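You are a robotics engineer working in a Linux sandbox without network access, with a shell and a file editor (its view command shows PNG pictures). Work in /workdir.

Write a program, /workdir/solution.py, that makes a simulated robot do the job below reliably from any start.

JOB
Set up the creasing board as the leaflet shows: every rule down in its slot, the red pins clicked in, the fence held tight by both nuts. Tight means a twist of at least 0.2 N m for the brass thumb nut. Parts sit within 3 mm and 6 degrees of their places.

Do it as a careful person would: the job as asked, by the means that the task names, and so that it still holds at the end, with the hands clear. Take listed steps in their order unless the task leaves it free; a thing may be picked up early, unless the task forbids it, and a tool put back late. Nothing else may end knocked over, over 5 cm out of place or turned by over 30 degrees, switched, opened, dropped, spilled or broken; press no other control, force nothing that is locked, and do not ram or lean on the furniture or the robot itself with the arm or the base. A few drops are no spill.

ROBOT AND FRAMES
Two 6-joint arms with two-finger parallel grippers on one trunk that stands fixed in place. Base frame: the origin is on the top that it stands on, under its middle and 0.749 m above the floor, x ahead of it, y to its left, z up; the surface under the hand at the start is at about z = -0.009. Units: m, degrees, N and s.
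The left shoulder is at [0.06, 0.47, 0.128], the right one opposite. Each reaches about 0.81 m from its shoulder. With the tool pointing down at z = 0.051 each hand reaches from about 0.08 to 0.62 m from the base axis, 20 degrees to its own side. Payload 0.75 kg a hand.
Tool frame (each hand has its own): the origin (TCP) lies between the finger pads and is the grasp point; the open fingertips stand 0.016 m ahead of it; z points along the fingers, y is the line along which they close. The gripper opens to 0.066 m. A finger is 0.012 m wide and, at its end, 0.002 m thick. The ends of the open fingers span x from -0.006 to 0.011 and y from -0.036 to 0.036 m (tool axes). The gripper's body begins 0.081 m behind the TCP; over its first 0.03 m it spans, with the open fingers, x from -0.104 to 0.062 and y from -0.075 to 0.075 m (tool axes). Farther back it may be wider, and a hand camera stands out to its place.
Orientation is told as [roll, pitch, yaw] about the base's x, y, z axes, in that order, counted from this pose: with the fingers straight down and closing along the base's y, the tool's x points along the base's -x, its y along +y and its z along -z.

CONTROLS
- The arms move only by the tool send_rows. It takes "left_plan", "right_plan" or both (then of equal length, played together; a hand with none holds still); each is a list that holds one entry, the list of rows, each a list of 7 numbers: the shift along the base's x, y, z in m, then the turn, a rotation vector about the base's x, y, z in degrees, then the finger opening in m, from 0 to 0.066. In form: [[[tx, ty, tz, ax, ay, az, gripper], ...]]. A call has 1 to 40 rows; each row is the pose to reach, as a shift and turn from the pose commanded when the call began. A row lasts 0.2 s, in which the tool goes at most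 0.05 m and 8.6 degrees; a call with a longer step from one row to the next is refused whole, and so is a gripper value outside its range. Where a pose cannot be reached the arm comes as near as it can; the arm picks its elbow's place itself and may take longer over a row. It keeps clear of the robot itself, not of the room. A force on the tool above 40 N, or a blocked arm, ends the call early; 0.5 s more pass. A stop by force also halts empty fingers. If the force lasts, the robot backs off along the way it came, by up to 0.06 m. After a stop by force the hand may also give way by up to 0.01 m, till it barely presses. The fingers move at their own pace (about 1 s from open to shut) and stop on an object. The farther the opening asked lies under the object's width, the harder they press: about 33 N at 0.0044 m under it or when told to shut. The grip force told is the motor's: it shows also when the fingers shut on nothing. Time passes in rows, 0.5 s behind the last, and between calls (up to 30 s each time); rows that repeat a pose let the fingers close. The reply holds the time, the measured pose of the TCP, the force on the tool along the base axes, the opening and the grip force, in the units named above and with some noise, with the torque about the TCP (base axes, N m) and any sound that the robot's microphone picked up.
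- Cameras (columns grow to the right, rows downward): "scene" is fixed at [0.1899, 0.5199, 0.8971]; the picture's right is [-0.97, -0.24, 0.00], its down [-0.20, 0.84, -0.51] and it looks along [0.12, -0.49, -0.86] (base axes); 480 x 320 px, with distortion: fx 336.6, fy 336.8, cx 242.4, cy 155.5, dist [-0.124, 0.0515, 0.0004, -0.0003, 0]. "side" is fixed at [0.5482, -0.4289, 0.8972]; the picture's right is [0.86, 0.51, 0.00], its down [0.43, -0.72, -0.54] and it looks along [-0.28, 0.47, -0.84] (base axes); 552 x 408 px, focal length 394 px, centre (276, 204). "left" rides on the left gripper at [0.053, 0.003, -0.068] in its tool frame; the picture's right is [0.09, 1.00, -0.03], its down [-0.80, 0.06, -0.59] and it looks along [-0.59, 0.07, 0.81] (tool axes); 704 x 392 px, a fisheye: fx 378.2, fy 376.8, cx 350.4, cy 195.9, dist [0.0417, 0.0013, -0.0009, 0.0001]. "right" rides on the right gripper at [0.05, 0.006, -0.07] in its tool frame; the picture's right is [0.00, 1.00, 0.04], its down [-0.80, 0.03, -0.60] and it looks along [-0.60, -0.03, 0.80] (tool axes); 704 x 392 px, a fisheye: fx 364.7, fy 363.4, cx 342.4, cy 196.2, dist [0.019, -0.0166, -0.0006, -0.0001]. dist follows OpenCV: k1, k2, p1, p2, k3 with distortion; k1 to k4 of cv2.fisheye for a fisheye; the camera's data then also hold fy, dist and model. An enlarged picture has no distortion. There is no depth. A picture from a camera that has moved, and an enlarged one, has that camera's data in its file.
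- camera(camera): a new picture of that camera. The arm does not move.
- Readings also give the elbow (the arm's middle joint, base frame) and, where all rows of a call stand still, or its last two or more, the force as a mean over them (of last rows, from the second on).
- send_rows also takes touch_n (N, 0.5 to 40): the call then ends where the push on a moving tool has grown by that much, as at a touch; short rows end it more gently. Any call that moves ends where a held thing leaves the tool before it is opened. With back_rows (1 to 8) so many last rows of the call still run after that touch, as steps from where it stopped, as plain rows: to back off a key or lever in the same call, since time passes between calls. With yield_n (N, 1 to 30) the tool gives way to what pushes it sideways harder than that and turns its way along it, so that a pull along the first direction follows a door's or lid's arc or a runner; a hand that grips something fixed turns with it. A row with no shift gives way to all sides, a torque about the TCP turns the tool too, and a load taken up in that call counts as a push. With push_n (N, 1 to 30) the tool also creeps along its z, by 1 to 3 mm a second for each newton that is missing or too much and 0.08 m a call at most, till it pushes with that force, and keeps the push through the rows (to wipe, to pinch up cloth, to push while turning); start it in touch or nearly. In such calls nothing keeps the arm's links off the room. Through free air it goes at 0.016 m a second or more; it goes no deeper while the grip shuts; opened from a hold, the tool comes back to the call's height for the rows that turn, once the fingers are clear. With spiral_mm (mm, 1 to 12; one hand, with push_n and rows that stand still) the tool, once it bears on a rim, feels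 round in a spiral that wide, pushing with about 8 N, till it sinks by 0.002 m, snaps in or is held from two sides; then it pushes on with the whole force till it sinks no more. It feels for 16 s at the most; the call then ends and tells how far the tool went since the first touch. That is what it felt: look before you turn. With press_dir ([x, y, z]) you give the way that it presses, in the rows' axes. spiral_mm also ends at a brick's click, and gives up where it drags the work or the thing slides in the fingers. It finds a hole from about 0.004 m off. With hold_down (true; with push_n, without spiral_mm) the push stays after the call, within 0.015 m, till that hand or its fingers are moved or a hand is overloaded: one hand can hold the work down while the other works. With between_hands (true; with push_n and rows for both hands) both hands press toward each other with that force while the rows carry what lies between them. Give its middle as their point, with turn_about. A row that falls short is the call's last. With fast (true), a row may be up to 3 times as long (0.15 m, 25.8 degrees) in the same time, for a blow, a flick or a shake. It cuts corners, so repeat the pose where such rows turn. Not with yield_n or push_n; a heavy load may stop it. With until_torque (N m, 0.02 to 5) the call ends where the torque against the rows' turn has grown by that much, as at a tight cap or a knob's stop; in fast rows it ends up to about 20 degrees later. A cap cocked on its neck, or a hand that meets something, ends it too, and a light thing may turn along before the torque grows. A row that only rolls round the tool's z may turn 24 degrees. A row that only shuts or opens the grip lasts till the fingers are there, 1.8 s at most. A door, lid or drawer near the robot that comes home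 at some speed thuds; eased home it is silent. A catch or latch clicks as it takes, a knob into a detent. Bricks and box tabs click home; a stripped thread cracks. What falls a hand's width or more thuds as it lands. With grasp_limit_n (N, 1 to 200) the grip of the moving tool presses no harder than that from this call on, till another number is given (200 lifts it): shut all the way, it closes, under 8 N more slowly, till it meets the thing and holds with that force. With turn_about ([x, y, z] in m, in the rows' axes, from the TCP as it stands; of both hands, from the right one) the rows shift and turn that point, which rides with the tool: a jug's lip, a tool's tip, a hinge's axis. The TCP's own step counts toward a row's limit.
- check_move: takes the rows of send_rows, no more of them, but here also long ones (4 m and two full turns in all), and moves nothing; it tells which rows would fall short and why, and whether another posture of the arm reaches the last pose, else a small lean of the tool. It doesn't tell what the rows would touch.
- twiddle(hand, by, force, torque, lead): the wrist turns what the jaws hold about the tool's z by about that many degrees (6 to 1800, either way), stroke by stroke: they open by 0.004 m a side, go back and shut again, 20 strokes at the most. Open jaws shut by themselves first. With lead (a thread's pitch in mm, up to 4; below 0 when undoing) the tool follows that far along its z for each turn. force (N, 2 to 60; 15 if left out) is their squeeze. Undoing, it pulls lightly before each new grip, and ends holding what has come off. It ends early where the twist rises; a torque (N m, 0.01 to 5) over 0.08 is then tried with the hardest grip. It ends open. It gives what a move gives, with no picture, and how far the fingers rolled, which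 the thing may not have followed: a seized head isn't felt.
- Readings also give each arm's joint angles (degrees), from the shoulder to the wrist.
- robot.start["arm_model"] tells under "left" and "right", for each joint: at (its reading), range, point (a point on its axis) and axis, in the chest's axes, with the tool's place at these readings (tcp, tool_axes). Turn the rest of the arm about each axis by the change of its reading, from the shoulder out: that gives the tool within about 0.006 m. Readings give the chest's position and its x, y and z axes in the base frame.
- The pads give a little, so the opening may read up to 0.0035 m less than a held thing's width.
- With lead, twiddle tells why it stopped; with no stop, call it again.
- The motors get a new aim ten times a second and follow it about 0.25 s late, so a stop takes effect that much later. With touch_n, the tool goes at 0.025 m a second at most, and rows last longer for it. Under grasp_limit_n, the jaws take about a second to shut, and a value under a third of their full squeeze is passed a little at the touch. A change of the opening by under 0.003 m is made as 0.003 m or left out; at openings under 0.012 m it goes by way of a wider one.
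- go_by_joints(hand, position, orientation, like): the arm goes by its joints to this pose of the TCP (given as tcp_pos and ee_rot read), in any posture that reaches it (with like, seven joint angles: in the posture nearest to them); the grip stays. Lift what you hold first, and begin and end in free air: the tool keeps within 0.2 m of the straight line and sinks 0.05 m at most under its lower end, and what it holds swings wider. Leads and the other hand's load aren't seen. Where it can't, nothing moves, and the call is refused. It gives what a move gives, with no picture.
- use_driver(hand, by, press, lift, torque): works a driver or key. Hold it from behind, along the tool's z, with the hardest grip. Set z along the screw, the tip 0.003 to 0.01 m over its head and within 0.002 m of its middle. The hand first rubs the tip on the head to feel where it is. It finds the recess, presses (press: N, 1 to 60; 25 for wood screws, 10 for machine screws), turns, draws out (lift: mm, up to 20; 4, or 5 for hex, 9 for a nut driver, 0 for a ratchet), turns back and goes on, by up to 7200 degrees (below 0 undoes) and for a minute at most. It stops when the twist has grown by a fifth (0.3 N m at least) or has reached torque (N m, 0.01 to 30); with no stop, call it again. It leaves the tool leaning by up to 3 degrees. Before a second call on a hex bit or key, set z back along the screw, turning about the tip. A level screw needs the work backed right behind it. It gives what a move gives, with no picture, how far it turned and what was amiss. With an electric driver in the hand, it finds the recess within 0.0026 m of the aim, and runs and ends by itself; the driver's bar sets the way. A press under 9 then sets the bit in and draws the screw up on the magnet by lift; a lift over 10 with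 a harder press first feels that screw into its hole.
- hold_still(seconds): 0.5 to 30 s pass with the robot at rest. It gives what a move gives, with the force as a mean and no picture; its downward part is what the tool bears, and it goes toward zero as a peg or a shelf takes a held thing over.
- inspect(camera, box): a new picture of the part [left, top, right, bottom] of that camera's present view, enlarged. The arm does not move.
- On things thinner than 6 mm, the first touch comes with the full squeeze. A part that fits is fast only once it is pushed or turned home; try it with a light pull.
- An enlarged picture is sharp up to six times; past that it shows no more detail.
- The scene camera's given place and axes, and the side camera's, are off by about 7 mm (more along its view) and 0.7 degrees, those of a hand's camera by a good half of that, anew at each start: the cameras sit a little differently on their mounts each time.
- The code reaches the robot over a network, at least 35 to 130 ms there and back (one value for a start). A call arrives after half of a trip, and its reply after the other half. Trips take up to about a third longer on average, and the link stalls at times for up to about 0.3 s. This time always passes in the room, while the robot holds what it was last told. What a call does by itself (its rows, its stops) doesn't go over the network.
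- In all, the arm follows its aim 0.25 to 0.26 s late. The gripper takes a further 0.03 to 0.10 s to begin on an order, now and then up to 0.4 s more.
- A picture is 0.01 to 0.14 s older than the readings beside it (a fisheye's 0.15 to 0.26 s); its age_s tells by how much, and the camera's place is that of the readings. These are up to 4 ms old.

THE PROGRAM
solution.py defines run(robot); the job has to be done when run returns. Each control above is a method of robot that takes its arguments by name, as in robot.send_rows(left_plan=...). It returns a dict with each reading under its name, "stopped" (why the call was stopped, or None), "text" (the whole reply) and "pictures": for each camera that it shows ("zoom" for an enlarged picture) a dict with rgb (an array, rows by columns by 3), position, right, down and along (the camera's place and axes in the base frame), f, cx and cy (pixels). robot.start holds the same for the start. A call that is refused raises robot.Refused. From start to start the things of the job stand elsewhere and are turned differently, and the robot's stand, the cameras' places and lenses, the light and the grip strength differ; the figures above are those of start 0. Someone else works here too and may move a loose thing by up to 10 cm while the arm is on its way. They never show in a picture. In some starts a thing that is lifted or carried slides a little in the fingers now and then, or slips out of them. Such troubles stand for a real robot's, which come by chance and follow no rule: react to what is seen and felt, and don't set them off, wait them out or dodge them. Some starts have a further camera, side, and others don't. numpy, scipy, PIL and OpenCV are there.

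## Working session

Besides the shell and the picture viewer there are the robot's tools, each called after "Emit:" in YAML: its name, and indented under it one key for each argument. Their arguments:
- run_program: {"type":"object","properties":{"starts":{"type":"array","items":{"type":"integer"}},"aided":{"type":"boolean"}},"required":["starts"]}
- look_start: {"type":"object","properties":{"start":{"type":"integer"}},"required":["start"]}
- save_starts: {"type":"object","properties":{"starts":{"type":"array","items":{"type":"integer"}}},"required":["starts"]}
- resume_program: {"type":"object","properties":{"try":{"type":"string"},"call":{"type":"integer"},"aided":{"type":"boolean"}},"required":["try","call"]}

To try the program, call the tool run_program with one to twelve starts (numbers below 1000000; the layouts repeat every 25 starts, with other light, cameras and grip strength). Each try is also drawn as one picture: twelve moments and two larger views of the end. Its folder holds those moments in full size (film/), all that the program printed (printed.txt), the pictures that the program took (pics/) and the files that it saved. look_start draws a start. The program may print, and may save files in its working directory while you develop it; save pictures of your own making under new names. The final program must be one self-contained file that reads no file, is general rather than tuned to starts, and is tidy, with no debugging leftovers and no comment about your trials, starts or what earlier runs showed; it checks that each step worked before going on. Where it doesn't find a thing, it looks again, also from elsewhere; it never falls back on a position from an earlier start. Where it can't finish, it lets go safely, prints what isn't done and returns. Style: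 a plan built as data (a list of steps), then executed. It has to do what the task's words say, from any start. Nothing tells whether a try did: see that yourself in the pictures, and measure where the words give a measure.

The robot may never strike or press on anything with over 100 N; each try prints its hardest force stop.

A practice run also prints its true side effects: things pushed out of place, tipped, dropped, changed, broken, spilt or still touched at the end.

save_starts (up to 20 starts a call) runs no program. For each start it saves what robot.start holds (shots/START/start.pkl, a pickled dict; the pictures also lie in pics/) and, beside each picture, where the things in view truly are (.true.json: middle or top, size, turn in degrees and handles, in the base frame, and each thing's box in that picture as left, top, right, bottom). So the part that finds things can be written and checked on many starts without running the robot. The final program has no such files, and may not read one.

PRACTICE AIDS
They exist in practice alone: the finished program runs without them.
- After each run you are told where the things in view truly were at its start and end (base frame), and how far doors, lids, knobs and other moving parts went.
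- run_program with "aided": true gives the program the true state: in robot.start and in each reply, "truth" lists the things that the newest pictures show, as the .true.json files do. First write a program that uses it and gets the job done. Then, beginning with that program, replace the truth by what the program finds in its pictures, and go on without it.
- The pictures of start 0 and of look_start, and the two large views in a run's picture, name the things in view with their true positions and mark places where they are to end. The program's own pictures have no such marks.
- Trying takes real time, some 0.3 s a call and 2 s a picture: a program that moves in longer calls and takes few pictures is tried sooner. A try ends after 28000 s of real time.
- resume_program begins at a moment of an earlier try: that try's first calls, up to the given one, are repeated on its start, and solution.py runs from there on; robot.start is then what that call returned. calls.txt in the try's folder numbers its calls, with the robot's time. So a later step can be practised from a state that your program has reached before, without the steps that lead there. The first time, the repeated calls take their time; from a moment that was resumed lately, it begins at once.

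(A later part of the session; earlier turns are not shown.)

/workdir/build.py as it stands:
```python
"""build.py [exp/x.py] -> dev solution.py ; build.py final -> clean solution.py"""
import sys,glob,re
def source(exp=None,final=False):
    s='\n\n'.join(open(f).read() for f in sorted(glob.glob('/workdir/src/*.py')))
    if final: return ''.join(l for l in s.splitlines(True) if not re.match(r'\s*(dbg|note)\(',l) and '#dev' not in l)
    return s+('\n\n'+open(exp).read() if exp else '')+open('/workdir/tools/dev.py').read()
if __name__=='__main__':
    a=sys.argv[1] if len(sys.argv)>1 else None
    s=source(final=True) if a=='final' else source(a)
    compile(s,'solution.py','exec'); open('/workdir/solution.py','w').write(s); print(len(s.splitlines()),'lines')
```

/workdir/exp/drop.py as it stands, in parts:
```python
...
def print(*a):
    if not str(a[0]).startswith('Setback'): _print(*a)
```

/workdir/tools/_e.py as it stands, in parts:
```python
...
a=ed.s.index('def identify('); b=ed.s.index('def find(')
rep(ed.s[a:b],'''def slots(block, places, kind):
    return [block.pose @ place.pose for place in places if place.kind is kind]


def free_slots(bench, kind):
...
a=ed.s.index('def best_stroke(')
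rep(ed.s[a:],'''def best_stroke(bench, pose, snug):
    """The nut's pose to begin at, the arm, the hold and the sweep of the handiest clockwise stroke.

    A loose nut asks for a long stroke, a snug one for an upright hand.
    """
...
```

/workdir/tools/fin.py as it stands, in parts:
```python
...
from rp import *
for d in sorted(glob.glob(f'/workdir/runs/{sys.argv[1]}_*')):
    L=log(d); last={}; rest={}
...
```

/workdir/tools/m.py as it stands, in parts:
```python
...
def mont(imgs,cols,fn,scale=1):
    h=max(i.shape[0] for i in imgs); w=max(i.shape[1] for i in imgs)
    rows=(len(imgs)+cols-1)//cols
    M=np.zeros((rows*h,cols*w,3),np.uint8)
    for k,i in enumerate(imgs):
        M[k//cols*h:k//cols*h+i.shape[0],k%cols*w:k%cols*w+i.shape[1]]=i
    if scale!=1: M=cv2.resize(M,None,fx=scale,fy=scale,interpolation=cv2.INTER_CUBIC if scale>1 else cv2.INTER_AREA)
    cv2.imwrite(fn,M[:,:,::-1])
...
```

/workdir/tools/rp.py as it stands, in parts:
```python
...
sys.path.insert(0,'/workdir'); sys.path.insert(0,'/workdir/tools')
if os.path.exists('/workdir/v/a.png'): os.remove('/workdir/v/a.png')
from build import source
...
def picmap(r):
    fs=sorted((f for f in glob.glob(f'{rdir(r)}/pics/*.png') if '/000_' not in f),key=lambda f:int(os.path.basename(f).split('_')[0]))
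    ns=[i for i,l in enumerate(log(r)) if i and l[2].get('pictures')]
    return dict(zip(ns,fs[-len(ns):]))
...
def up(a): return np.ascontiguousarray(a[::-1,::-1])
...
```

```bash
cd /workdir; md5sum solution.py
```

```text
9f6ebc0decc2934adf3b976c4765060f  solution.py
```

Emit:
run_program:
  starts: [460,461,462,463,464,465,466,467,468,469,470,471]

```text
start 460: the simulator could not run this start; take another

start 461: the simulator could not run this start; take another

start 462: the simulator could not run this start; take another

start 463: the simulator could not run this start; take another

start 464: the simulator could not run this start; take another

start 465: the simulator could not run this start; take another

start 466: the simulator could not run this start; take another

start 467: the simulator could not run this start; take another

start 468: the simulator could not run this start; take another

start 469: the simulator could not run this start; take another

start 470: the simulator could not run this start; take another

start 471: the simulator could not run this start; take another
```

```bash
cd /workdir; df -h . /tmp; du -sh runs; ls -d runs/05* | tail -15; ls -la runs/051* 2>/dev/null | head -20; free -m; ps aux --sort=-%mem | head -5
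```

```text
Filesystem      Size  Used Avail Use% Mounted on
/dev/vda        252G   16G   66G  20% /
/dev/vda        252G   16G   66G  20% /
14G	runs
runs/050_start457
runs/050_start458
runs/050_start459
runs/051_start460
runs/051_start461
runs/051_start462
runs/051_start463
runs/051_start464
runs/051_start465
runs/051_start466
runs/051_start467
runs/051_start468
runs/051_start469
runs/051_start470
runs/051_start471
runs/051_start460:
total 156
drwxr-xr-x   4 agent agent  4096 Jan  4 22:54 .
drwxr-xr-x 161 agent agent  4096 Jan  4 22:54 ..
drwxr-xr-x   2 agent agent 36864 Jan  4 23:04 .link
drwxr-xr-x   2 agent agent 12288 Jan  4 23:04 pics
-rw-r--r--   1 agent agent     0 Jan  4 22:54 printed.txt
-rw-r--r--   1 agent agent 94486 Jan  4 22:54 solution.py

runs/051_start461:
total 156
drwxr-xr-x   4 agent agent  4096 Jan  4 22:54 .
drwxr-xr-x 161 agent agent  4096 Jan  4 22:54 ..
drwxr-xr-x   2 agent agent 36864 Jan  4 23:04 .link
drwxr-xr-x   2 agent agent 12288 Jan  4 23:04 pics
-rw-r--r--   1 agent agent     0 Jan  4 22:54 printed.txt
-rw-r--r--   1 agent agent 94486 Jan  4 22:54 solution.py

runs/051_start462:
total 156
               total        used        free      shared  buff/cache   available
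Mem:            3984         421        2662          13        1196        3562
Swap:              0           0           0
USER       PID %CPU %MEM    VSZ   RSS TTY      STAT START   TIME COMMAND
root         1  0.7  0.3  68616 15600 ?        S<Ll 06:51   6:55 /process_api --firecracker-init --addr 0.0.0.0:2024 --max-ws-buffer-size 32768 --block-local-connections --log-vsock-port 5002 --control-vsock-port 5001 --listen-vsock-port 2024 --tcp-readiness-only --auth-required
agent      537  0.0  0.1   6136  5164 ?        Ss   06:51   0:01 bash /dev/fd/3
agent    14455  0.0  0.1   7112  4216 ?        R    23:04   0:00 ps aux --sort=-%mem
```

```bash
cd /workdir; for d in runs/051*; do echo $d $(ls $d/pics | grep -c png) $(ls -t --full-time $d/pics | sed -n 2p | awk '{print $7,$9}') $(wc -c < $d/printed.txt); done; md5sum solution.py; ls -la runs/050_start459
```

```text
runs/051_start460 100 00:00:00.000000000 000_left.json 0
runs/051_start461 112 00:00:00.000000000 000_left.json 0
runs/051_start462 112 00:00:00.000000000 000_left.json 0
runs/051_start463 110 00:00:00.000000000 000_left.json 0
runs/051_start464 107 00:00:00.000000000 000_left.json 0
runs/051_start465 110 00:00:00.000000000 000_left.json 0
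runs/051_start466 115 00:00:00.000000000 000_left.json 56
runs/051_start467 110 00:00:00.000000000 000_left.json 0
runs/051_start468 116 00:00:00.000000000 000_left.json 0
runs/051_start469 115 00:00:00.000000000 000_left.json 0
runs/051_start470 108 00:00:00.000000000 000_left.json 0
runs/051_start471 104 00:00:00.000000000 000_left.json 0
9f6ebc0decc2934adf3b976c4765060f  solution.py
total 9972
drwxr-xr-x   4 agent agent    4096 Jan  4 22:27 .
drwxr-xr-x 161 agent agent    4096 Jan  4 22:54 ..
-rw-r--r--   1 agent agent   29764 Jan  1  1970 calls.txt
-rw-r--r--   1 agent agent   27262 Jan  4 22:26 dbg.txt
drwxr-xr-x   2 agent agent    4096 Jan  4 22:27 film
-rw-r--r--   1 agent agent 1326121 Jan  1  1970 film.png
-rw-r--r--   1 agent agent 8573628 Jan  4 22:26 log.pkl
-rw-r--r--   1 agent agent  106440 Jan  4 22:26 notes.pkl
drwxr-xr-x   2 agent agent   20480 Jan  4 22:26 pics
-rw-r--r--   1 agent agent      30 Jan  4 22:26 printed.txt
-rw-r--r--   1 agent agent   99635 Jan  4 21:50 solution.py
```

Emit:
run_program:
  starts: [485,486,487,488,489,490,491,492,493,494,495,496]

```text
start 485: the program ran to its end; ended at 2295 s after 1767 calls; force stops 0; side effects: none; picture: runs/052_start485/film.png
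truly, at the start (base frame, m): creasing board middle [0.371, 0.054, 0.02], turned -92.0 degrees; long creasing rule middle [0.329, 0.307, 0.017], turned 76.0 degrees; long creasing rule middle [0.296, 0.315, 0.017], turned 76.0 degrees; medium creasing rule middle [0.27, 0.353, 0.017], turned 76.0 degrees; medium creasing rule middle [0.223, 0.303, 0.017], turned 76.0 degrees; short creasing rule middle [0.248, 0.265, 0.017], turned 76.0 degrees; short creasing rule middle [0.244, 0.39, 0.017], turned 76.0 degrees; short creasing rule middle [0.207, 0.379, 0.017], turned 76.0 degrees; short creasing rule middle [0.187, 0.301, 0.017], turned 76.0 degrees; blue fence bar middle [0.374, -0.166, 0.007], turned 179.0 degrees; red side pin middle [0.352, -0.271, 0.005], turned 69.0 degrees; brass thumb nut middle [0.217, -0.201, 0.005], turned -38.0 degrees; red side pin middle [0.482, -0.268, 0.005], turned -75.0 degrees; brass thumb nut middle [0.28, -0.247, 0.005], turned 141.0 degrees; slotted rule holder middle [0.262, 0.324, 0.006], turned -104.0 degrees; pin holder middle [0.36, -0.229, 0.007], turned 85.0 degrees
truly, at the end (base frame, m): creasing board middle [0.366, 0.053, 0.02], turned -92.0 degrees; long creasing rule middle [0.296, 0.056, 0.016], turned 88.0 degrees; long creasing rule middle [0.396, 0.052, 0.016], turned 88.0 degrees; medium creasing rule middle [0.349, 0.129, 0.016], turned 178.0 degrees; medium creasing rule middle [0.342, -0.021, 0.016], turned -2.0 degrees; short creasing rule middle [0.275, 0.132, 0.016], turned 178.0 degrees; short creasing rule middle [0.269, -0.018, 0.016], turned 178.0 degrees; short creasing rule middle [0.417, -0.024, 0.016], turned -2.0 degrees; short creasing rule middle [0.422, 0.126, 0.016], turned 178.0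 degrees; blue fence bar middle [0.468, 0.049, 0.025], turned 88.0 degrees; red side pin middle [0.31, 0.171, 0.021], turned -117.0 degrees; brass thumb nut middle [0.465, -0.011, 0.041], turned -73.0 degrees; red side pin middle [0.39, 0.168, 0.021], turned -124.0 degrees; brass thumb nut middle [0.47, 0.109, 0.041], turned 147.0 degrees; green coconut cake middle [0.252, -0.462, 0.022], turned 96.0 degrees; pink layer cake middle [0.316, -0.456, 0.021], turned 96.0 degrees
The creasing board is set up.

start 486: the program ran to its end; ended at 2193 s after 1640 calls; force stops 0; side effects: none; picture: runs/052_start486/film.png
truly, at the start (base frame, m): creasing board middle [0.335, 0.093, 0.013], turned -88.0 degrees; long creasing rule middle [0.428, 0.369, 0.01], turned 92.0 degrees; long creasing rule middle [0.394, 0.368, 0.01], turned 92.0 degrees; medium creasing rule middle [0.359, 0.396, 0.01], turned 92.0 degrees; medium creasing rule middle [0.328, 0.335, 0.01], turned 92.0 degrees; short creasing rule middle [0.363, 0.306, 0.01], turned 92.0 degrees; short creasing rule middle [0.324, 0.425, 0.01], turned 92.0 degrees; short creasing rule middle [0.291, 0.404, 0.01], turned 92.0 degrees; short creasing rule middle [0.294, 0.324, 0.01], turned 92.0 degrees; blue fence bar middle [0.298, -0.094, 0.0], turned -179.0 degrees; red side pin middle [0.384, -0.15, -0.002], turned 166.0 degrees; brass thumb nut middle [0.274, -0.214, -0.002], turned 27.0 degrees; red side pin middle [0.486, -0.232, -0.002], turned 16.0 degrees; brass thumb nut middle [0.15, -0.204, -0.002], turned -132.0 degrees; slotted rule holder middle [0.36, 0.366, -0.001], turned -88.0 degrees; pin holder middle [0.401, -0.228, 0.0], turned -132.0 degrees
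truly, at the end (base frame, m): creasing board middle [0.335, 0.093, 0.013], turned -88.0 degrees; long creasing rule middle [0.365, 0.094, 0.009], turned 92.0 degrees; long creasing rule middle [0.265, 0.091, 0.009], turned 92.0 degrees; medium creasing rule middle [0.313, 0.168, 0.009], turned -178.0 degrees; medium creasing rule middle [0.318, 0.018, 0.009], turned -178.0 degrees; short creasing rule middle [0.388, 0.17, 0.009], turned -178.0 degrees; short creasing rule middle [0.392, 0.02, 0.009], turned 2.0 degrees; short creasing rule middle [0.244, 0.016, 0.009], turned -178.0 degrees; short creasing rule middle [0.24, 0.166, 0.009], turned -178.0 degrees; blue fence bar middle [0.437, 0.096, 0.018], turned 92.0 degrees; red side pin middle [0.272, 0.207, 0.014], turned -29.0 degrees; brass thumb nut middle [0.439, 0.036, 0.034], turned 65.0 degrees; red side pin middle [0.352, 0.209, 0.014], turned -124.0 degrees; brass thumb nut middle [0.435, 0.156, 0.034], turned -90.0 degrees; pink layer cake middle [0.285, -0.39, 0.014], turned 88.0 degrees; pink layer cake middle [0.284, -0.453, 0.014], turned 88.0 degrees
Setback: the red pin is no longer where it was
The creasing board is set up.

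start 487: the program ran to its end; ended at 2070 s after 1433 calls; force stops 0; side effects: none; picture: runs/052_start487/film.png
truly, at the start (base frame, m): creasing board middle [0.28, 0.106, 0.021], turned -92.0 degrees; long creasing rule middle [0.338, 0.353, 0.018], turned 85.0 degrees; long creasing rule middle [0.304, 0.356, 0.018], turned 85.0 degrees; medium creasing rule middle [0.273, 0.388, 0.018], turned 85.0 degrees; medium creasing rule middle [0.234, 0.331, 0.018], turned 85.0 degrees; short creasing rule middle [0.265, 0.299, 0.018], turned 85.0 degrees; short creasing rule middle [0.241, 0.421, 0.018], turned 85.0 degrees; short creasing rule middle [0.206, 0.404, 0.018], turned 85.0 degrees; short creasing rule middle [0.199, 0.324, 0.018], turned 85.0 degrees; blue fence bar middle [0.338, -0.095, 0.008], turned -8.0 degrees; red side pin middle [0.28, -0.269, 0.006], turned 36.0 degrees; brass thumb nut middle [0.157, -0.183, 0.006], turned -124.0 degrees; red side pin middle [0.432, -0.201, 0.006], turned -45.0 degrees; brass thumb nut middle [0.203, -0.259, 0.006], turned 153.0 degrees; pin holder middle [0.339, -0.18, 0.008], turned -101.0 degrees; slotted rule holder middle [0.27, 0.358, 0.007], turned -95.0 degrees
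truly, at the end (base frame, m): creasing board middle [0.28, 0.106, 0.021], turned -92.0 degrees; long creasing rule middle [0.31, 0.106, 0.017], turned 88.0 degrees; long creasing rule middle [0.21, 0.108, 0.017], turned 88.0 degrees; medium creasing rule middle [0.262, 0.182, 0.017], turned 178.0 degrees; medium creasing rule middle [0.257, 0.032, 0.017], turned 178.0 degrees; short creasing rule middle [0.336, 0.179, 0.017], turned 178.0 degrees; short creasing rule middle [0.332, 0.03, 0.017], turned 178.0 degrees; short creasing rule middle [0.184, 0.034, 0.017], turned 178.0 degrees; short creasing rule middle [0.188, 0.184, 0.017], turned 178.0 degrees; blue fence bar middle [0.382, 0.103, 0.026], turned 88.0 degrees; red side pin middle [0.223, 0.223, 0.022], turned -152.0 degrees; brass thumb nut middle [0.38, 0.043, 0.042], turned -148.0 degrees; red side pin middle [0.303, 0.221, 0.022], turned -136.0 degrees; brass thumb nut middle [0.384, 0.163, 0.042], turned -151.0 degrees; pink layer cake middle [0.269, -0.41, 0.022], turned 89.0 degrees; brown cocoa cake middle [0.332, -0.411, 0.023], turned 89.0 degrees
Setback: the thumb nut is no longer where it was
The creasing board is set up.

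start 488: the program ran to its end; ended at 1899 s after 1388 calls; force stops 0; side effects: none; picture: runs/052_start488/film.png
truly, at the start (base frame, m): creasing board middle [0.259, 0.124, 0.014], turned 99.0 degrees; long creasing rule middle [0.388, 0.46, 0.011], turned 105.0 degrees; long creasing rule middle [0.355, 0.451, 0.011], turned 105.0 degrees; medium creasing rule middle [0.315, 0.471, 0.011], turned 105.0 degrees; medium creasing rule middle [0.298, 0.404, 0.011], turned 105.0 degrees; short creasing rule middle [0.338, 0.384, 0.011], turned 105.0 degrees; short creasing rule middle [0.274, 0.491, 0.011], turned 105.0 degrees; short creasing rule middle [0.246, 0.463, 0.011], turned 105.0 degrees; short creasing rule middle [0.267, 0.385, 0.011], turned 105.0 degrees; blue fence bar middle [0.331, -0.048, 0.001], turned 15.0 degrees; red side pin middle [0.434, -0.127, -0.001], turned 19.0 degrees; brass thumb nut middle [0.294, -0.129, -0.001], turned -151.0 degrees; red side pin middle [0.458, -0.042, -0.001], turned 111.0 degrees; brass thumb nut middle [0.226, -0.262, -0.001], turned -27.0 degrees; brown cocoa cake middle [0.406, -0.482, 0.016], turned 95.0 degrees; pink layer cake middle [0.339, -0.483, 0.015], turned 95.0 degrees
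truly, at the end (base frame, m): creasing board middle [0.259, 0.124, 0.014], turned 99.0 degrees; long creasing rule middle [0.329, 0.135, 0.01], turned 99.0 degrees; long creasing rule middle [0.23, 0.12, 0.01], turned 99.0 degrees; medium creasing rule middle [0.268, 0.201, 0.01], turned -171.0 degrees; medium creasing rule middle [0.291, 0.053, 0.01], turned -171.0 degrees; short creasing rule middle [0.341, 0.213, 0.01], turned -171.0 degrees; short creasing rule middle [0.363, 0.064, 0.01], turned -171.0 degrees; short creasing rule middle [0.217, 0.042, 0.01], turned -171.0 degrees; short creasing rule middle [0.195, 0.19, 0.01], turned -171.0 degrees; blue fence bar middle [0.159, 0.108, 0.019], turned 99.0 degrees; red side pin middle [0.257, 0.008, 0.015], turned -158.0 degrees; brass thumb nut middle [0.149, 0.168, 0.035], turned -148.0 degrees; red side pin middle [0.336, 0.02, 0.015], turned 24.0 degrees; brass thumb nut middle [0.168, 0.05, 0.035], turned -21.0 degrees; green coconut cake middle [0.27, -0.427, 0.016], turned 95.0 degrees; pink layer cake middle [0.312, -0.373, 0.015], turned 78.0 degrees
The creasing board is set up.

start 489: the program ran to its end; ended at 2488 s after 1752 calls; force stops 0; side effects: none; picture: runs/052_start489/film.png
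truly, at the start (base frame, m): 
truly, at the end (base frame, m): creasing board middle [0.303, 0.046, 0.015], turned -88.0 degrees; long creasing rule middle [0.233, 0.043, 0.011], turned 92.0 degrees; long creasing rule middle [0.333, 0.046, 0.011], turned 92.0 degrees; medium creasing rule middle [0.281, 0.12, 0.011], turned -178.0 degrees; medium creasing rule middle [0.286, -0.03, 0.011], turned -178.0 degrees; short creasing rule middle [0.207, 0.118, 0.011], turned -178.0 degrees; short creasing rule middle [0.212, -0.032, 0.011], turned 2.0 degrees; short creasing rule middle [0.359, -0.027, 0.011], turned 2.0 degrees; short creasing rule middle [0.355, 0.122, 0.011], turned -178.0 degrees; blue fence bar middle [0.405, 0.049, 0.02], turned 91.0 degrees; red side pin middle [0.32, 0.161, 0.016], turned -136.0 degrees; brass thumb nut middle [0.407, -0.011, 0.036], turned -176.0 degrees; red side pin middle [0.24, 0.159, 0.016], turned -144.0 degrees; brass thumb nut middle [0.403, 0.109, 0.036], turned 30.0 degrees; pink layer cake middle [0.293, -0.441, 0.016], turned 79.0 degrees; green coconut cake middle [0.23, -0.428, 0.018], turned 79.0 degrees
Setback: the right arm: stopped in row 9 (right hand): the held thing left the tool; the commanded pose is now the measured one
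The creasing board is set up.

start 490: the program ran to its end; ended at 2491 s after 1996 calls; force stops 0; side effects: none; picture: runs/052_start490/film.png
truly, at the start (base frame, m): creasing board middle [0.377, 0.056, 0.013], turned -97.0 degrees; long creasing rule middle [0.466, 0.347, 0.009], turned 78.0 degrees; long creasing rule middle [0.432, 0.354, 0.009], turned 78.0 degrees; medium creasing rule middle [0.405, 0.39, 0.009], turned 78.0 degrees; medium creasing rule middle [0.36, 0.338, 0.009], turned 78.0 degrees; short creasing rule middle [0.387, 0.302, 0.009], turned 78.0 degrees; short creasing rule middle [0.378, 0.426, 0.009], turned 78.0 degrees; short creasing rule middle [0.34, 0.413, 0.009], turned 78.0 degrees; short creasing rule middle [0.324, 0.335, 0.009], turned 78.0 degrees; blue fence bar middle [0.167, -0.242, 0.0], turned -123.0 degrees; red side pin middle [0.336, -0.107, -0.002], turned 108.0 degrees; brass thumb nut middle [0.302, -0.157, -0.002], turned 113.0 degrees; red side pin middle [0.484, -0.138, -0.002], turned -146.0 degrees; brass thumb nut middle [0.227, -0.128, -0.002], turned -76.0 degrees; slotted rule holder middle [0.399, 0.361, -0.001], turned -102.0 degrees; pin holder middle [0.414, -0.241, 0.0], turned -67.0 degrees
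truly, at the end (base frame, m): creasing board middle [0.375, 0.055, 0.013], turned -98.0 degrees; long creasing rule middle [0.405, 0.052, 0.008], turned 82.0 degrees; long creasing rule middle [0.306, 0.065, 0.008], turned 82.0 degrees; medium creasing rule middle [0.366, 0.133, 0.008], turned 172.0 degrees; medium creasing rule middle [0.345, -0.016, 0.008], turned -8.0 degrees; short creasing rule middle [0.44, 0.122, 0.008], turned 172.0 degrees; short creasing rule middle [0.293, 0.143, 0.008], turned -8.0 degrees; short creasing rule middle [0.272, -0.006, 0.008], turned -8.0 degrees; short creasing rule middle [0.419, -0.026, 0.008], turned -8.0 degrees; blue fence bar middle [0.476, 0.041, 0.018], turned 81.0 degrees; red side pin middle [0.411, 0.166, 0.014], turned -126.0 degrees; brass thumb nut middle [0.485, 0.101, 0.033], turned 136.0 degrees; red side pin middle [0.332, 0.178, 0.014], turned -143.0 degrees; brass thumb nut middle [0.468, -0.018, 0.034], turned -92.0 degrees; pink layer cake middle [0.271, -0.453, 0.014], turned 101.0 degrees; green coconut cake middle [0.208, -0.419, 0.015], turned 91.0 degrees
Setback: the fingers did not get the thumb nut
The creasing board is set up.

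start 491: the program ran to its end; ended at 2047 s after 1486 calls; force stops 0; side effects: none; picture: runs/052_start491/film.png
truly, at the start (base frame, m): creasing board middle [0.282, 0.114, 0.022], turned -92.0 degrees; long creasing rule middle [0.471, 0.453, 0.018], turned 109.0 degrees; long creasing rule middle [0.439, 0.442, 0.018], turned 109.0 degrees; medium creasing rule middle [0.397, 0.459, 0.018], turned 109.0 degrees; medium creasing rule middle [0.385, 0.391, 0.018], turned 109.0 degrees; short creasing rule middle [0.427, 0.374, 0.018], turned 109.0 degrees; short creasing rule middle [0.355, 0.476, 0.018], turned 109.0 degrees; short creasing rule middle [0.33, 0.446, 0.018], turned 109.0 degrees; short creasing rule middle [0.356, 0.37, 0.018], turned 109.0 degrees; blue fence bar middle [0.468, -0.191, 0.008], turned 92.0 degrees; red side pin middle [0.356, -0.21, 0.006], turned -155.0 degrees; brass thumb nut middle [0.21, -0.111, 0.006], turned 84.0 degrees; red side pin middle [0.371, -0.098, 0.006], turned 131.0 degrees; brass thumb nut middle [0.065, -0.104, 0.006], turned -75.0 degrees; pin holder middle [0.325, -0.145, 0.008], turned -67.0 degrees; slotted rule holder middle [0.407, 0.43, 0.007], turned -71.0 degrees
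truly, at the end (base frame, m): creasing board middle [0.282, 0.114, 0.022], turned -92.0 degrees; long creasing rule middle [0.312, 0.113, 0.017], turned 89.0 degrees; long creasing rule middle [0.212, 0.116, 0.017], turned 89.0 degrees; medium creasing rule middle [0.264, 0.19, 0.017], turned 179.0 degrees; medium creasing rule middle [0.259, 0.04, 0.017], turned 178.0 degrees; short creasing rule middle [0.338, 0.188, 0.017], turned 179.0 degrees; short creasing rule middle [0.334, 0.038, 0.017], turned 179.0 degrees; short creasing rule middle [0.185, 0.042, 0.017], turned 178.0 degrees; short creasing rule middle [0.19, 0.192, 0.017], turned 178.0 degrees; blue fence bar middle [0.384, 0.111, 0.026], turned 88.0 degrees; red side pin middle [0.305, 0.229, 0.022], turned -136.0 degrees; brass thumb nut middle [0.382, 0.052, 0.042], turned 92.0 degrees; red side pin middle [0.225, 0.231, 0.022], turned -167.0 degrees; brass thumb nut middle [0.385, 0.172, 0.042], turned 117.0 degrees; pink layer cake middle [0.288, -0.384, 0.022], turned 90.0 degrees; pink layer cake middle [0.288, -0.447, 0.022], turned 90.0 degrees
Setback: the fingers do not get down beside the red pin
The creasing board is set up.

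start 492: the program ran to its end; ended at 1988 s after 1378 calls; force stops 0; side effects: none; picture: runs/052_start492/film.png
truly, at the start (base frame, m): creasing board middle [0.324, 0.153, 0.014], turned 93.0 degrees; long creasing rule middle [0.431, 0.417, 0.01], turned 74.0 degrees; long creasing rule middle [0.398, 0.426, 0.01], turned 74.0 degrees; medium creasing rule middle [0.374, 0.464, 0.01], turned 74.0 degrees; medium creasing rule middle [0.324, 0.416, 0.01], turned 74.0 degrees; short creasing rule middle [0.349, 0.378, 0.01], turned 74.0 degrees; short creasing rule middle [0.349, 0.502, 0.01], turned 74.0 degrees; short creasing rule middle [0.311, 0.492, 0.01], turned 74.0 degrees; short creasing rule middle [0.289, 0.415, 0.01], turned 74.0 degrees; blue fence bar middle [0.327, -0.035, 0.0], turned 12.0 degrees; red side pin middle [0.323, -0.136, -0.002], turned 175.0 degrees; brass thumb nut middle [0.203, -0.092, -0.002], turned 34.0 degrees; red side pin middle [0.454, -0.106, -0.002], turned -127.0 degrees; brass thumb nut middle [0.223, -0.213, -0.002], turned 108.0 degrees; yellow cherry cake middle [0.42, -0.451, 0.016], turned 90.0 degrees; brown cocoa cake middle [0.355, -0.455, 0.016], turned 90.0 degrees
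truly, at the end (base frame, m): creasing board middle [0.324, 0.153, 0.014], turned 93.0 degrees; long creasing rule middle [0.394, 0.155, 0.009], turned -87.0 degrees; long creasing rule middle [0.294, 0.151, 0.009], turned -87.0 degrees; medium creasing rule middle [0.341, 0.228, 0.009], turned 3.0 degrees; medium creasing rule middle [0.348, 0.079, 0.009], turned 3.0 degrees; short creasing rule middle [0.415, 0.232, 0.009], turned -177.0 degrees; short creasing rule middle [0.267, 0.225, 0.009], turned 3.0 degrees; short creasing rule middle [0.422, 0.082, 0.009], turned 3.0 degrees; short creasing rule middle [0.274, 0.075, 0.009], turned 3.0 degrees; blue fence bar middle [0.222, 0.148, 0.018], turned 93.0 degrees; red side pin middle [0.389, 0.041, 0.014], turned -146.0 degrees; brass thumb nut middle [0.225, 0.088, 0.034], turned 65.0 degrees; red side pin middle [0.309, 0.037, 0.014], turned -149.0 degrees; brass thumb nut middle [0.22, 0.208, 0.034], turned 121.0 degrees; pink layer cake middle [0.278, -0.407, 0.014], turned 102.0 degrees; green coconut cake middle [0.224, -0.39, 0.016], turned 90.0 degrees
The creasing board is set up.

start 493: the program ran to its end; ended at 2041 s after 1459 calls; force stops 0; side effects: none; picture: runs/052_start493/film.png
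truly, at the start (base frame, m): creasing board middle [0.306, 0.086, 0.014], turned -92.0 degrees; long creasing rule middle [0.39, 0.372, 0.011], turned 85.0 degrees; long creasing rule middle [0.356, 0.375, 0.011], turned 85.0 degrees; medium creasing rule middle [0.325, 0.408, 0.011], turned 85.0 degrees; medium creasing rule middle [0.285, 0.351, 0.011], turned -95.0 degrees; short creasing rule middle [0.317, 0.318, 0.011], turned 85.0 degrees; short creasing rule middle [0.294, 0.441, 0.011], turned 85.0 degrees; short creasing rule middle [0.258, 0.424, 0.011], turned 85.0 degrees; short creasing rule middle [0.251, 0.344, 0.011], turned 85.0 degrees; blue fence bar middle [0.31, -0.108, 0.001], turned -177.0 degrees; red side pin middle [0.306, -0.257, -0.001], turned 26.0 degrees; brass thumb nut middle [0.12, -0.183, -0.001], turned -169.0 degrees; red side pin middle [0.523, -0.193, -0.001], turned -105.0 degrees; brass thumb nut middle [0.187, -0.254, -0.001], turned 29.0 degrees; pin holder middle [0.413, -0.202, 0.001], turned -99.0 degrees; creasing board leaflet middle [0.575, 0.09, 0.124], turned -83.0 degrees
truly, at the end (base frame, m): creasing board middle [0.306, 0.087, 0.014], turned -92.0 degrees; long creasing rule middle [0.336, 0.086, 0.01], turned 88.0 degrees; long creasing rule middle [0.236, 0.089, 0.01], turned 88.0 degrees; medium creasing rule middle [0.288, 0.162, 0.01], turned 178.0 degrees; medium creasing rule middle [0.283, 0.012, 0.01], turned -2.0 degrees; short creasing rule middle [0.363, 0.159, 0.01], turned 178.0 degrees; short creasing rule middle [0.214, 0.165, 0.01], turned 178.0 degrees; short creasing rule middle [0.209, 0.015, 0.01], turned 178.0 degrees; short creasing rule middle [0.357, 0.01, 0.01], turned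 178.0 degrees; blue fence bar middle [0.408, 0.083, 0.019], turned -92.0 degrees; red side pin middle [0.33, 0.201, 0.015], turned -137.0 degrees; brass thumb nut middle [0.41, 0.143, 0.035], turned -153.0 degrees; red side pin middle [0.25, 0.204, 0.015], turned -121.0 degrees; brass thumb nut middle [0.406, 0.023, 0.035], turned -166.0 degrees; pink layer cake middle [0.302, -0.378, 0.015], turned 108.0 degrees; green coconut cake middle [0.236, -0.378, 0.016], turned 113.0 degrees
Setback: the thumb nut is no longer where it was
The creasing board is set up.

start 494: the program ran to its end; ended at 1822 s after 1326 calls; force stops 0; side effects: none; picture: runs/052_start494/film.png
truly, at the start (base frame, m): creasing board middle [0.307, 0.121, 0.018], turned 180.0 degrees; long creasing rule middle [0.342, 0.393, 0.015], turned 77.0 degrees; long creasing rule middle [0.309, 0.401, 0.015], turned 77.0 degrees; medium creasing rule middle [0.283, 0.438, 0.015], turned 77.0 degrees; medium creasing rule middle [0.236, 0.387, 0.015], turned 77.0 degrees; short creasing rule middle [0.263, 0.35, 0.015], turned 77.0 degrees; short creasing rule middle [0.257, 0.475, 0.015], turned 77.0 degrees; short creasing rule middle [0.219, 0.463, 0.015], turned 77.0 degrees; short creasing rule middle [0.201, 0.385, 0.015], turned 77.0 degrees; blue fence bar middle [0.396, -0.044, 0.005], turned 174.0 degrees; red side pin middle [0.334, -0.221, 0.003], turned -112.0 degrees; brass thumb nut middle [0.111, -0.127, 0.003], turned 138.0 degrees; red side pin middle [0.382, -0.134, 0.019], turned 8.0 degrees; brass thumb nut middle [0.373, -0.26, 0.003], turned 70.0 degrees; pin holder middle [0.358, -0.14, 0.005], turned -76.0 degrees; slotted rule holder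 middle [0.276, 0.409, 0.004], turned -103.0 degrees
truly, at the end (base frame, m): creasing board middle [0.307, 0.121, 0.018], turned 180.0 degrees; long creasing rule middle [0.307, 0.191, 0.014], turned -180.0 degrees; long creasing rule middle [0.307, 0.091, 0.014], turned 180.0 degrees; medium creasing rule middle [0.382, 0.141, 0.014], turned -90.0 degrees; medium creasing rule middle [0.232, 0.141, 0.014], turned 90.0 degrees; short creasing rule middle [0.232, 0.215, 0.014], turned 90.0 degrees; short creasing rule middle [0.382, 0.215, 0.014], turned -90.0 degrees; short creasing rule middle [0.382, 0.067, 0.014], turned -90.0 degrees; short creasing rule middle [0.232, 0.068, 0.014], turned 90.0 degrees; blue fence bar middle [0.307, 0.02, 0.023], turned 180.0 degrees; red side pin middle [0.422, 0.181, 0.019], turned -150.0 degrees; brass thumb nut middle [0.367, 0.019, 0.039], turned 92.0 degrees; red side pin middle [0.422, 0.101, 0.019], turned 28.0 degrees; brass thumb nut middle [0.247, 0.019, 0.039], turned 29.0 degrees; pink layer cake middle [0.281, -0.377, 0.019], turned 102.0 degrees; pink layer cake middle [0.295, -0.438, 0.019], turned 102.0 degrees
The creasing board is set up.

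start 495: the program ran to its end; ended at 2166 s after 1581 calls; force stops 0; side effects: none; picture: runs/052_start495/film.png
truly, at the start (base frame, m): creasing board middle [0.304, 0.059, 0.013], turned -80.0 degrees; long creasing rule middle [0.343, 0.409, 0.009], turned 126.0 degrees; long creasing rule middle [0.316, 0.389, 0.009], turned 126.0 degrees; medium creasing rule middle [0.271, 0.393, 0.009], turned 126.0 degrees; medium creasing rule middle [0.279, 0.325, 0.009], turned 126.0 degrees; short creasing rule middle [0.324, 0.32, 0.009], turned 126.0 degrees; short creasing rule middle [0.226, 0.397, 0.009], turned 126.0 degrees; short creasing rule middle [0.21, 0.361, 0.009], turned 126.0 degrees; short creasing rule middle [0.257, 0.297, 0.009], turned 126.0 degrees; blue fence bar middle [0.291, -0.121, -0.001], turned 15.0 degrees; red side pin middle [0.303, -0.163, -0.003], turned 44.0 degrees; brass thumb nut middle [0.1, -0.136, -0.003], turned -106.0 degrees; red side pin middle [0.413, -0.133, -0.003], turned 144.0 degrees; brass thumb nut middle [0.317, -0.308, -0.003], turned -90.0 degrees; slotted rule holder middle [0.288, 0.369, -0.002], turned -54.0 degrees; pin holder middle [0.38, -0.233, -0.001], turned -45.0 degrees
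truly, at the end (base frame, m): creasing board middle [0.304, 0.06, 0.013], turned -80.0 degrees; long creasing rule middle [0.333, 0.064, 0.008], turned 100.0 degrees; long creasing rule middle [0.235, 0.047, 0.008], turned 100.0 degrees; medium creasing rule middle [0.296, -0.018, 0.008], turned -170.0 degrees; medium creasing rule middle [0.272, 0.13, 0.008], turned -170.0 degrees; short creasing rule middle [0.345, 0.142, 0.008], turned -170.0 degrees; short creasing rule middle [0.224, -0.03, 0.008], turned -170.0 degrees; short creasing rule middle [0.37, -0.006, 0.008], turned 10.0 degrees; short creasing rule middle [0.199, 0.118, 0.008], turned -170.0 degrees; blue fence bar middle [0.404, 0.077, 0.017], turned 100.0 degrees; brass thumb nut middle [0.394, 0.136, 0.033], turned -170.0 degrees; red side pin middle [0.225, 0.163, 0.013], turned -144.0 degrees; brass thumb nut middle [0.414, 0.017, 0.033], turned -77.0 degrees; pink layer cake middle [0.274, -0.434, 0.013], turned 95.0 degrees; green coconut cake middle [0.21, -0.44, 0.015], turned 95.0 degrees; brown cocoa cake middle [0.337, -0.428, 0.015], turned 95.0 degrees
Setback: the thumb nut is no longer where it was
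The creasing board is set up.

start 496: the program ran to its end; ended at 2237 s after 1756 calls; force stops 0; side effects: none; picture: runs/052_start496/film.png
truly, at the start (base frame, m): creasing board middle [0.379, 0.076, 0.018], turned -94.0 degrees; long creasing rule middle [0.308, 0.335, 0.014], turned 85.0 degrees; long creasing rule middle [0.274, 0.338, 0.014], turned 85.0 degrees; medium creasing rule middle [0.243, 0.371, 0.014], turned 85.0 degrees; medium creasing rule middle [0.204, 0.314, 0.014], turned 85.0 degrees; short creasing rule middle [0.235, 0.282, 0.014], turned 85.0 degrees; short creasing rule middle [0.212, 0.404, 0.014], turned 85.0 degrees; short creasing rule middle [0.176, 0.387, 0.014], turned 85.0 degrees; short creasing rule middle [0.169, 0.307, 0.014], turned 85.0 degrees; blue fence bar middle [0.366, -0.109, 0.004], turned -12.0 degrees; red side pin middle [0.326, -0.156, 0.002], turned 150.0 degrees; brass thumb nut middle [0.145, -0.092, 0.002], turned -171.0 degrees; red side pin middle [0.413, -0.16, 0.002], turned 43.0 degrees; brass thumb nut middle [0.15, -0.285, 0.002], turned 0.0 degrees; slotted rule holder middle [0.24, 0.341, 0.003], turned -95.0 degrees; pin holder middle [0.38, -0.225, 0.004], turned -94.0 degrees
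truly, at the end (base frame, m): creasing board middle [0.378, 0.076, 0.018], turned -94.0 degrees; long creasing rule middle [0.308, 0.081, 0.013], turned 87.0 degrees; long creasing rule middle [0.408, 0.075, 0.013], turned 86.0 degrees; medium creasing rule middle [0.353, 0.003, 0.013], turned 177.0 degrees; medium creasing rule middle [0.363, 0.152, 0.013], turned 177.0 degrees; short creasing rule middle [0.289, 0.157, 0.013], turned 177.0 degrees; short creasing rule middle [0.28, 0.007, 0.013], turned 176.0 degrees; short creasing rule middle [0.428, -0.002, 0.013], turned -4.0 degrees; short creasing rule middle [0.436, 0.148, 0.013], turned 176.0 degrees; blue fence bar middle [0.48, 0.07, 0.022], turned 87.0 degrees; red side pin middle [0.325, 0.195, 0.018], turned -132.0 degrees; brass thumb nut middle [0.476, 0.01, 0.038], turned -99.0 degrees; red side pin middle [0.405, 0.19, 0.018], turned -116.0 degrees; brass thumb nut middle [0.484, 0.13, 0.038], turned -4.0 degrees; pink layer cake middle [0.29, -0.412, 0.018], turned 86.0 degrees; green coconut cake middle [0.226, -0.408, 0.02], turned 86.0 degrees
Setback: the left arm: stopped in row 1 (left hand): the held thing left the tool; the commanded pose is now the measured one
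The creasing board is set up.
```

```bash
cd /workdir; ls runs/052_start495 runs/052_start495/film; tail -5 runs/052_start495/calls.txt | cut -c1-300; python3 -c "
import cv2; print(cv2.imread('runs/052_start495/film.png').shape)"
```

```text
runs/052_start495:
calls.txt
film
film.png
pics
printed.txt
solution.py

runs/052_start495/film:
00_0s.png
01_52s.png
02_104s.png
03_211s.png
04_327s.png
05_502s.png
06_686s.png
07_845s.png
08_1042s.png
09_1433s.png
10_1767s.png
11_2166s.png
1577 2157.7 s inspect
1578 2159.5 s send_rows
1579 2159.9 s inspect
1580 2165.2 s send_rows
1581 2166.0 s go_by_joints
(1000, 1280, 3)
```

View /workdir/runs/052_start495/film.png

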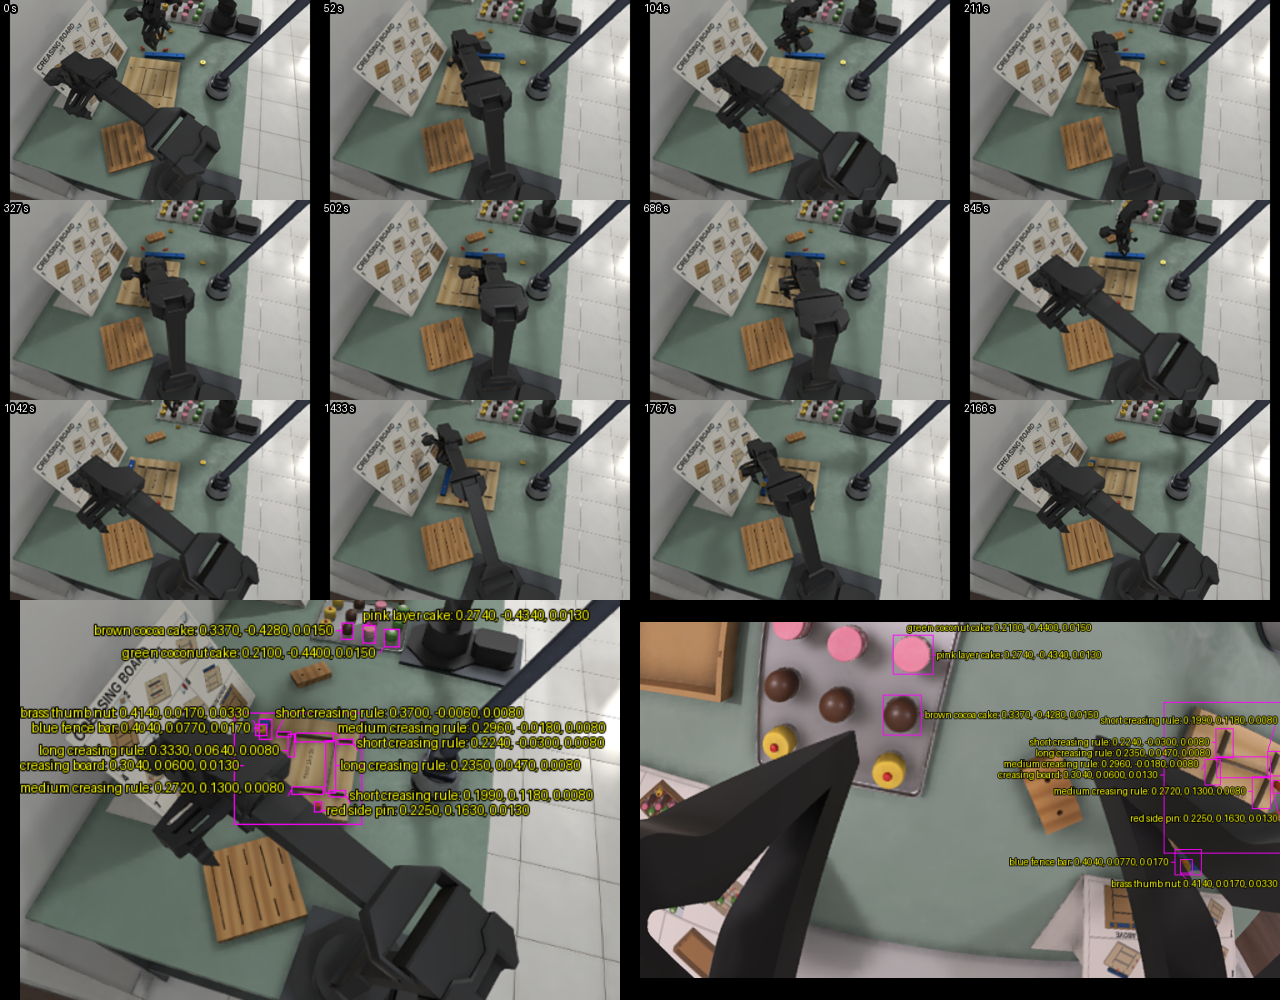

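```bash
cd /workdir/tools; cat > _k4.py <<'E'
from rp import *
ims=[]
for d in sorted(glob.glob(f'/workdir/runs/{sys.argv[1]}_*')):
    fs=sorted(glob.glob(d+'/pics/*.png'),key=lambda f:int(os.path.basename(f).split('_')[0]))
    ims.append(cv2.putText(up(cv2.imread(fs[-3])[:,:,::-1]),d[-3:],(10,690),0,1.6,(255,255,0),3))
mont(ims,4,'/workdir/v/a.png',0.62)
E
python3 _k4.py 052; cat ../runs/052_start495/pics/$(ls ../runs/052_start495/pics | grep json | tail -1)
```

```text
{"position": [0.4238, -0.0316, 0.1623], "right": [-0.9873, -0.1541, 0.0392], "down": [-0.1075, 0.8289, 0.549], "along": [-0.1171, 0.5378, -0.8349], "f": 846.7, "cx": 374.0, "cy": 515.8, "age_s": 0.193}
```

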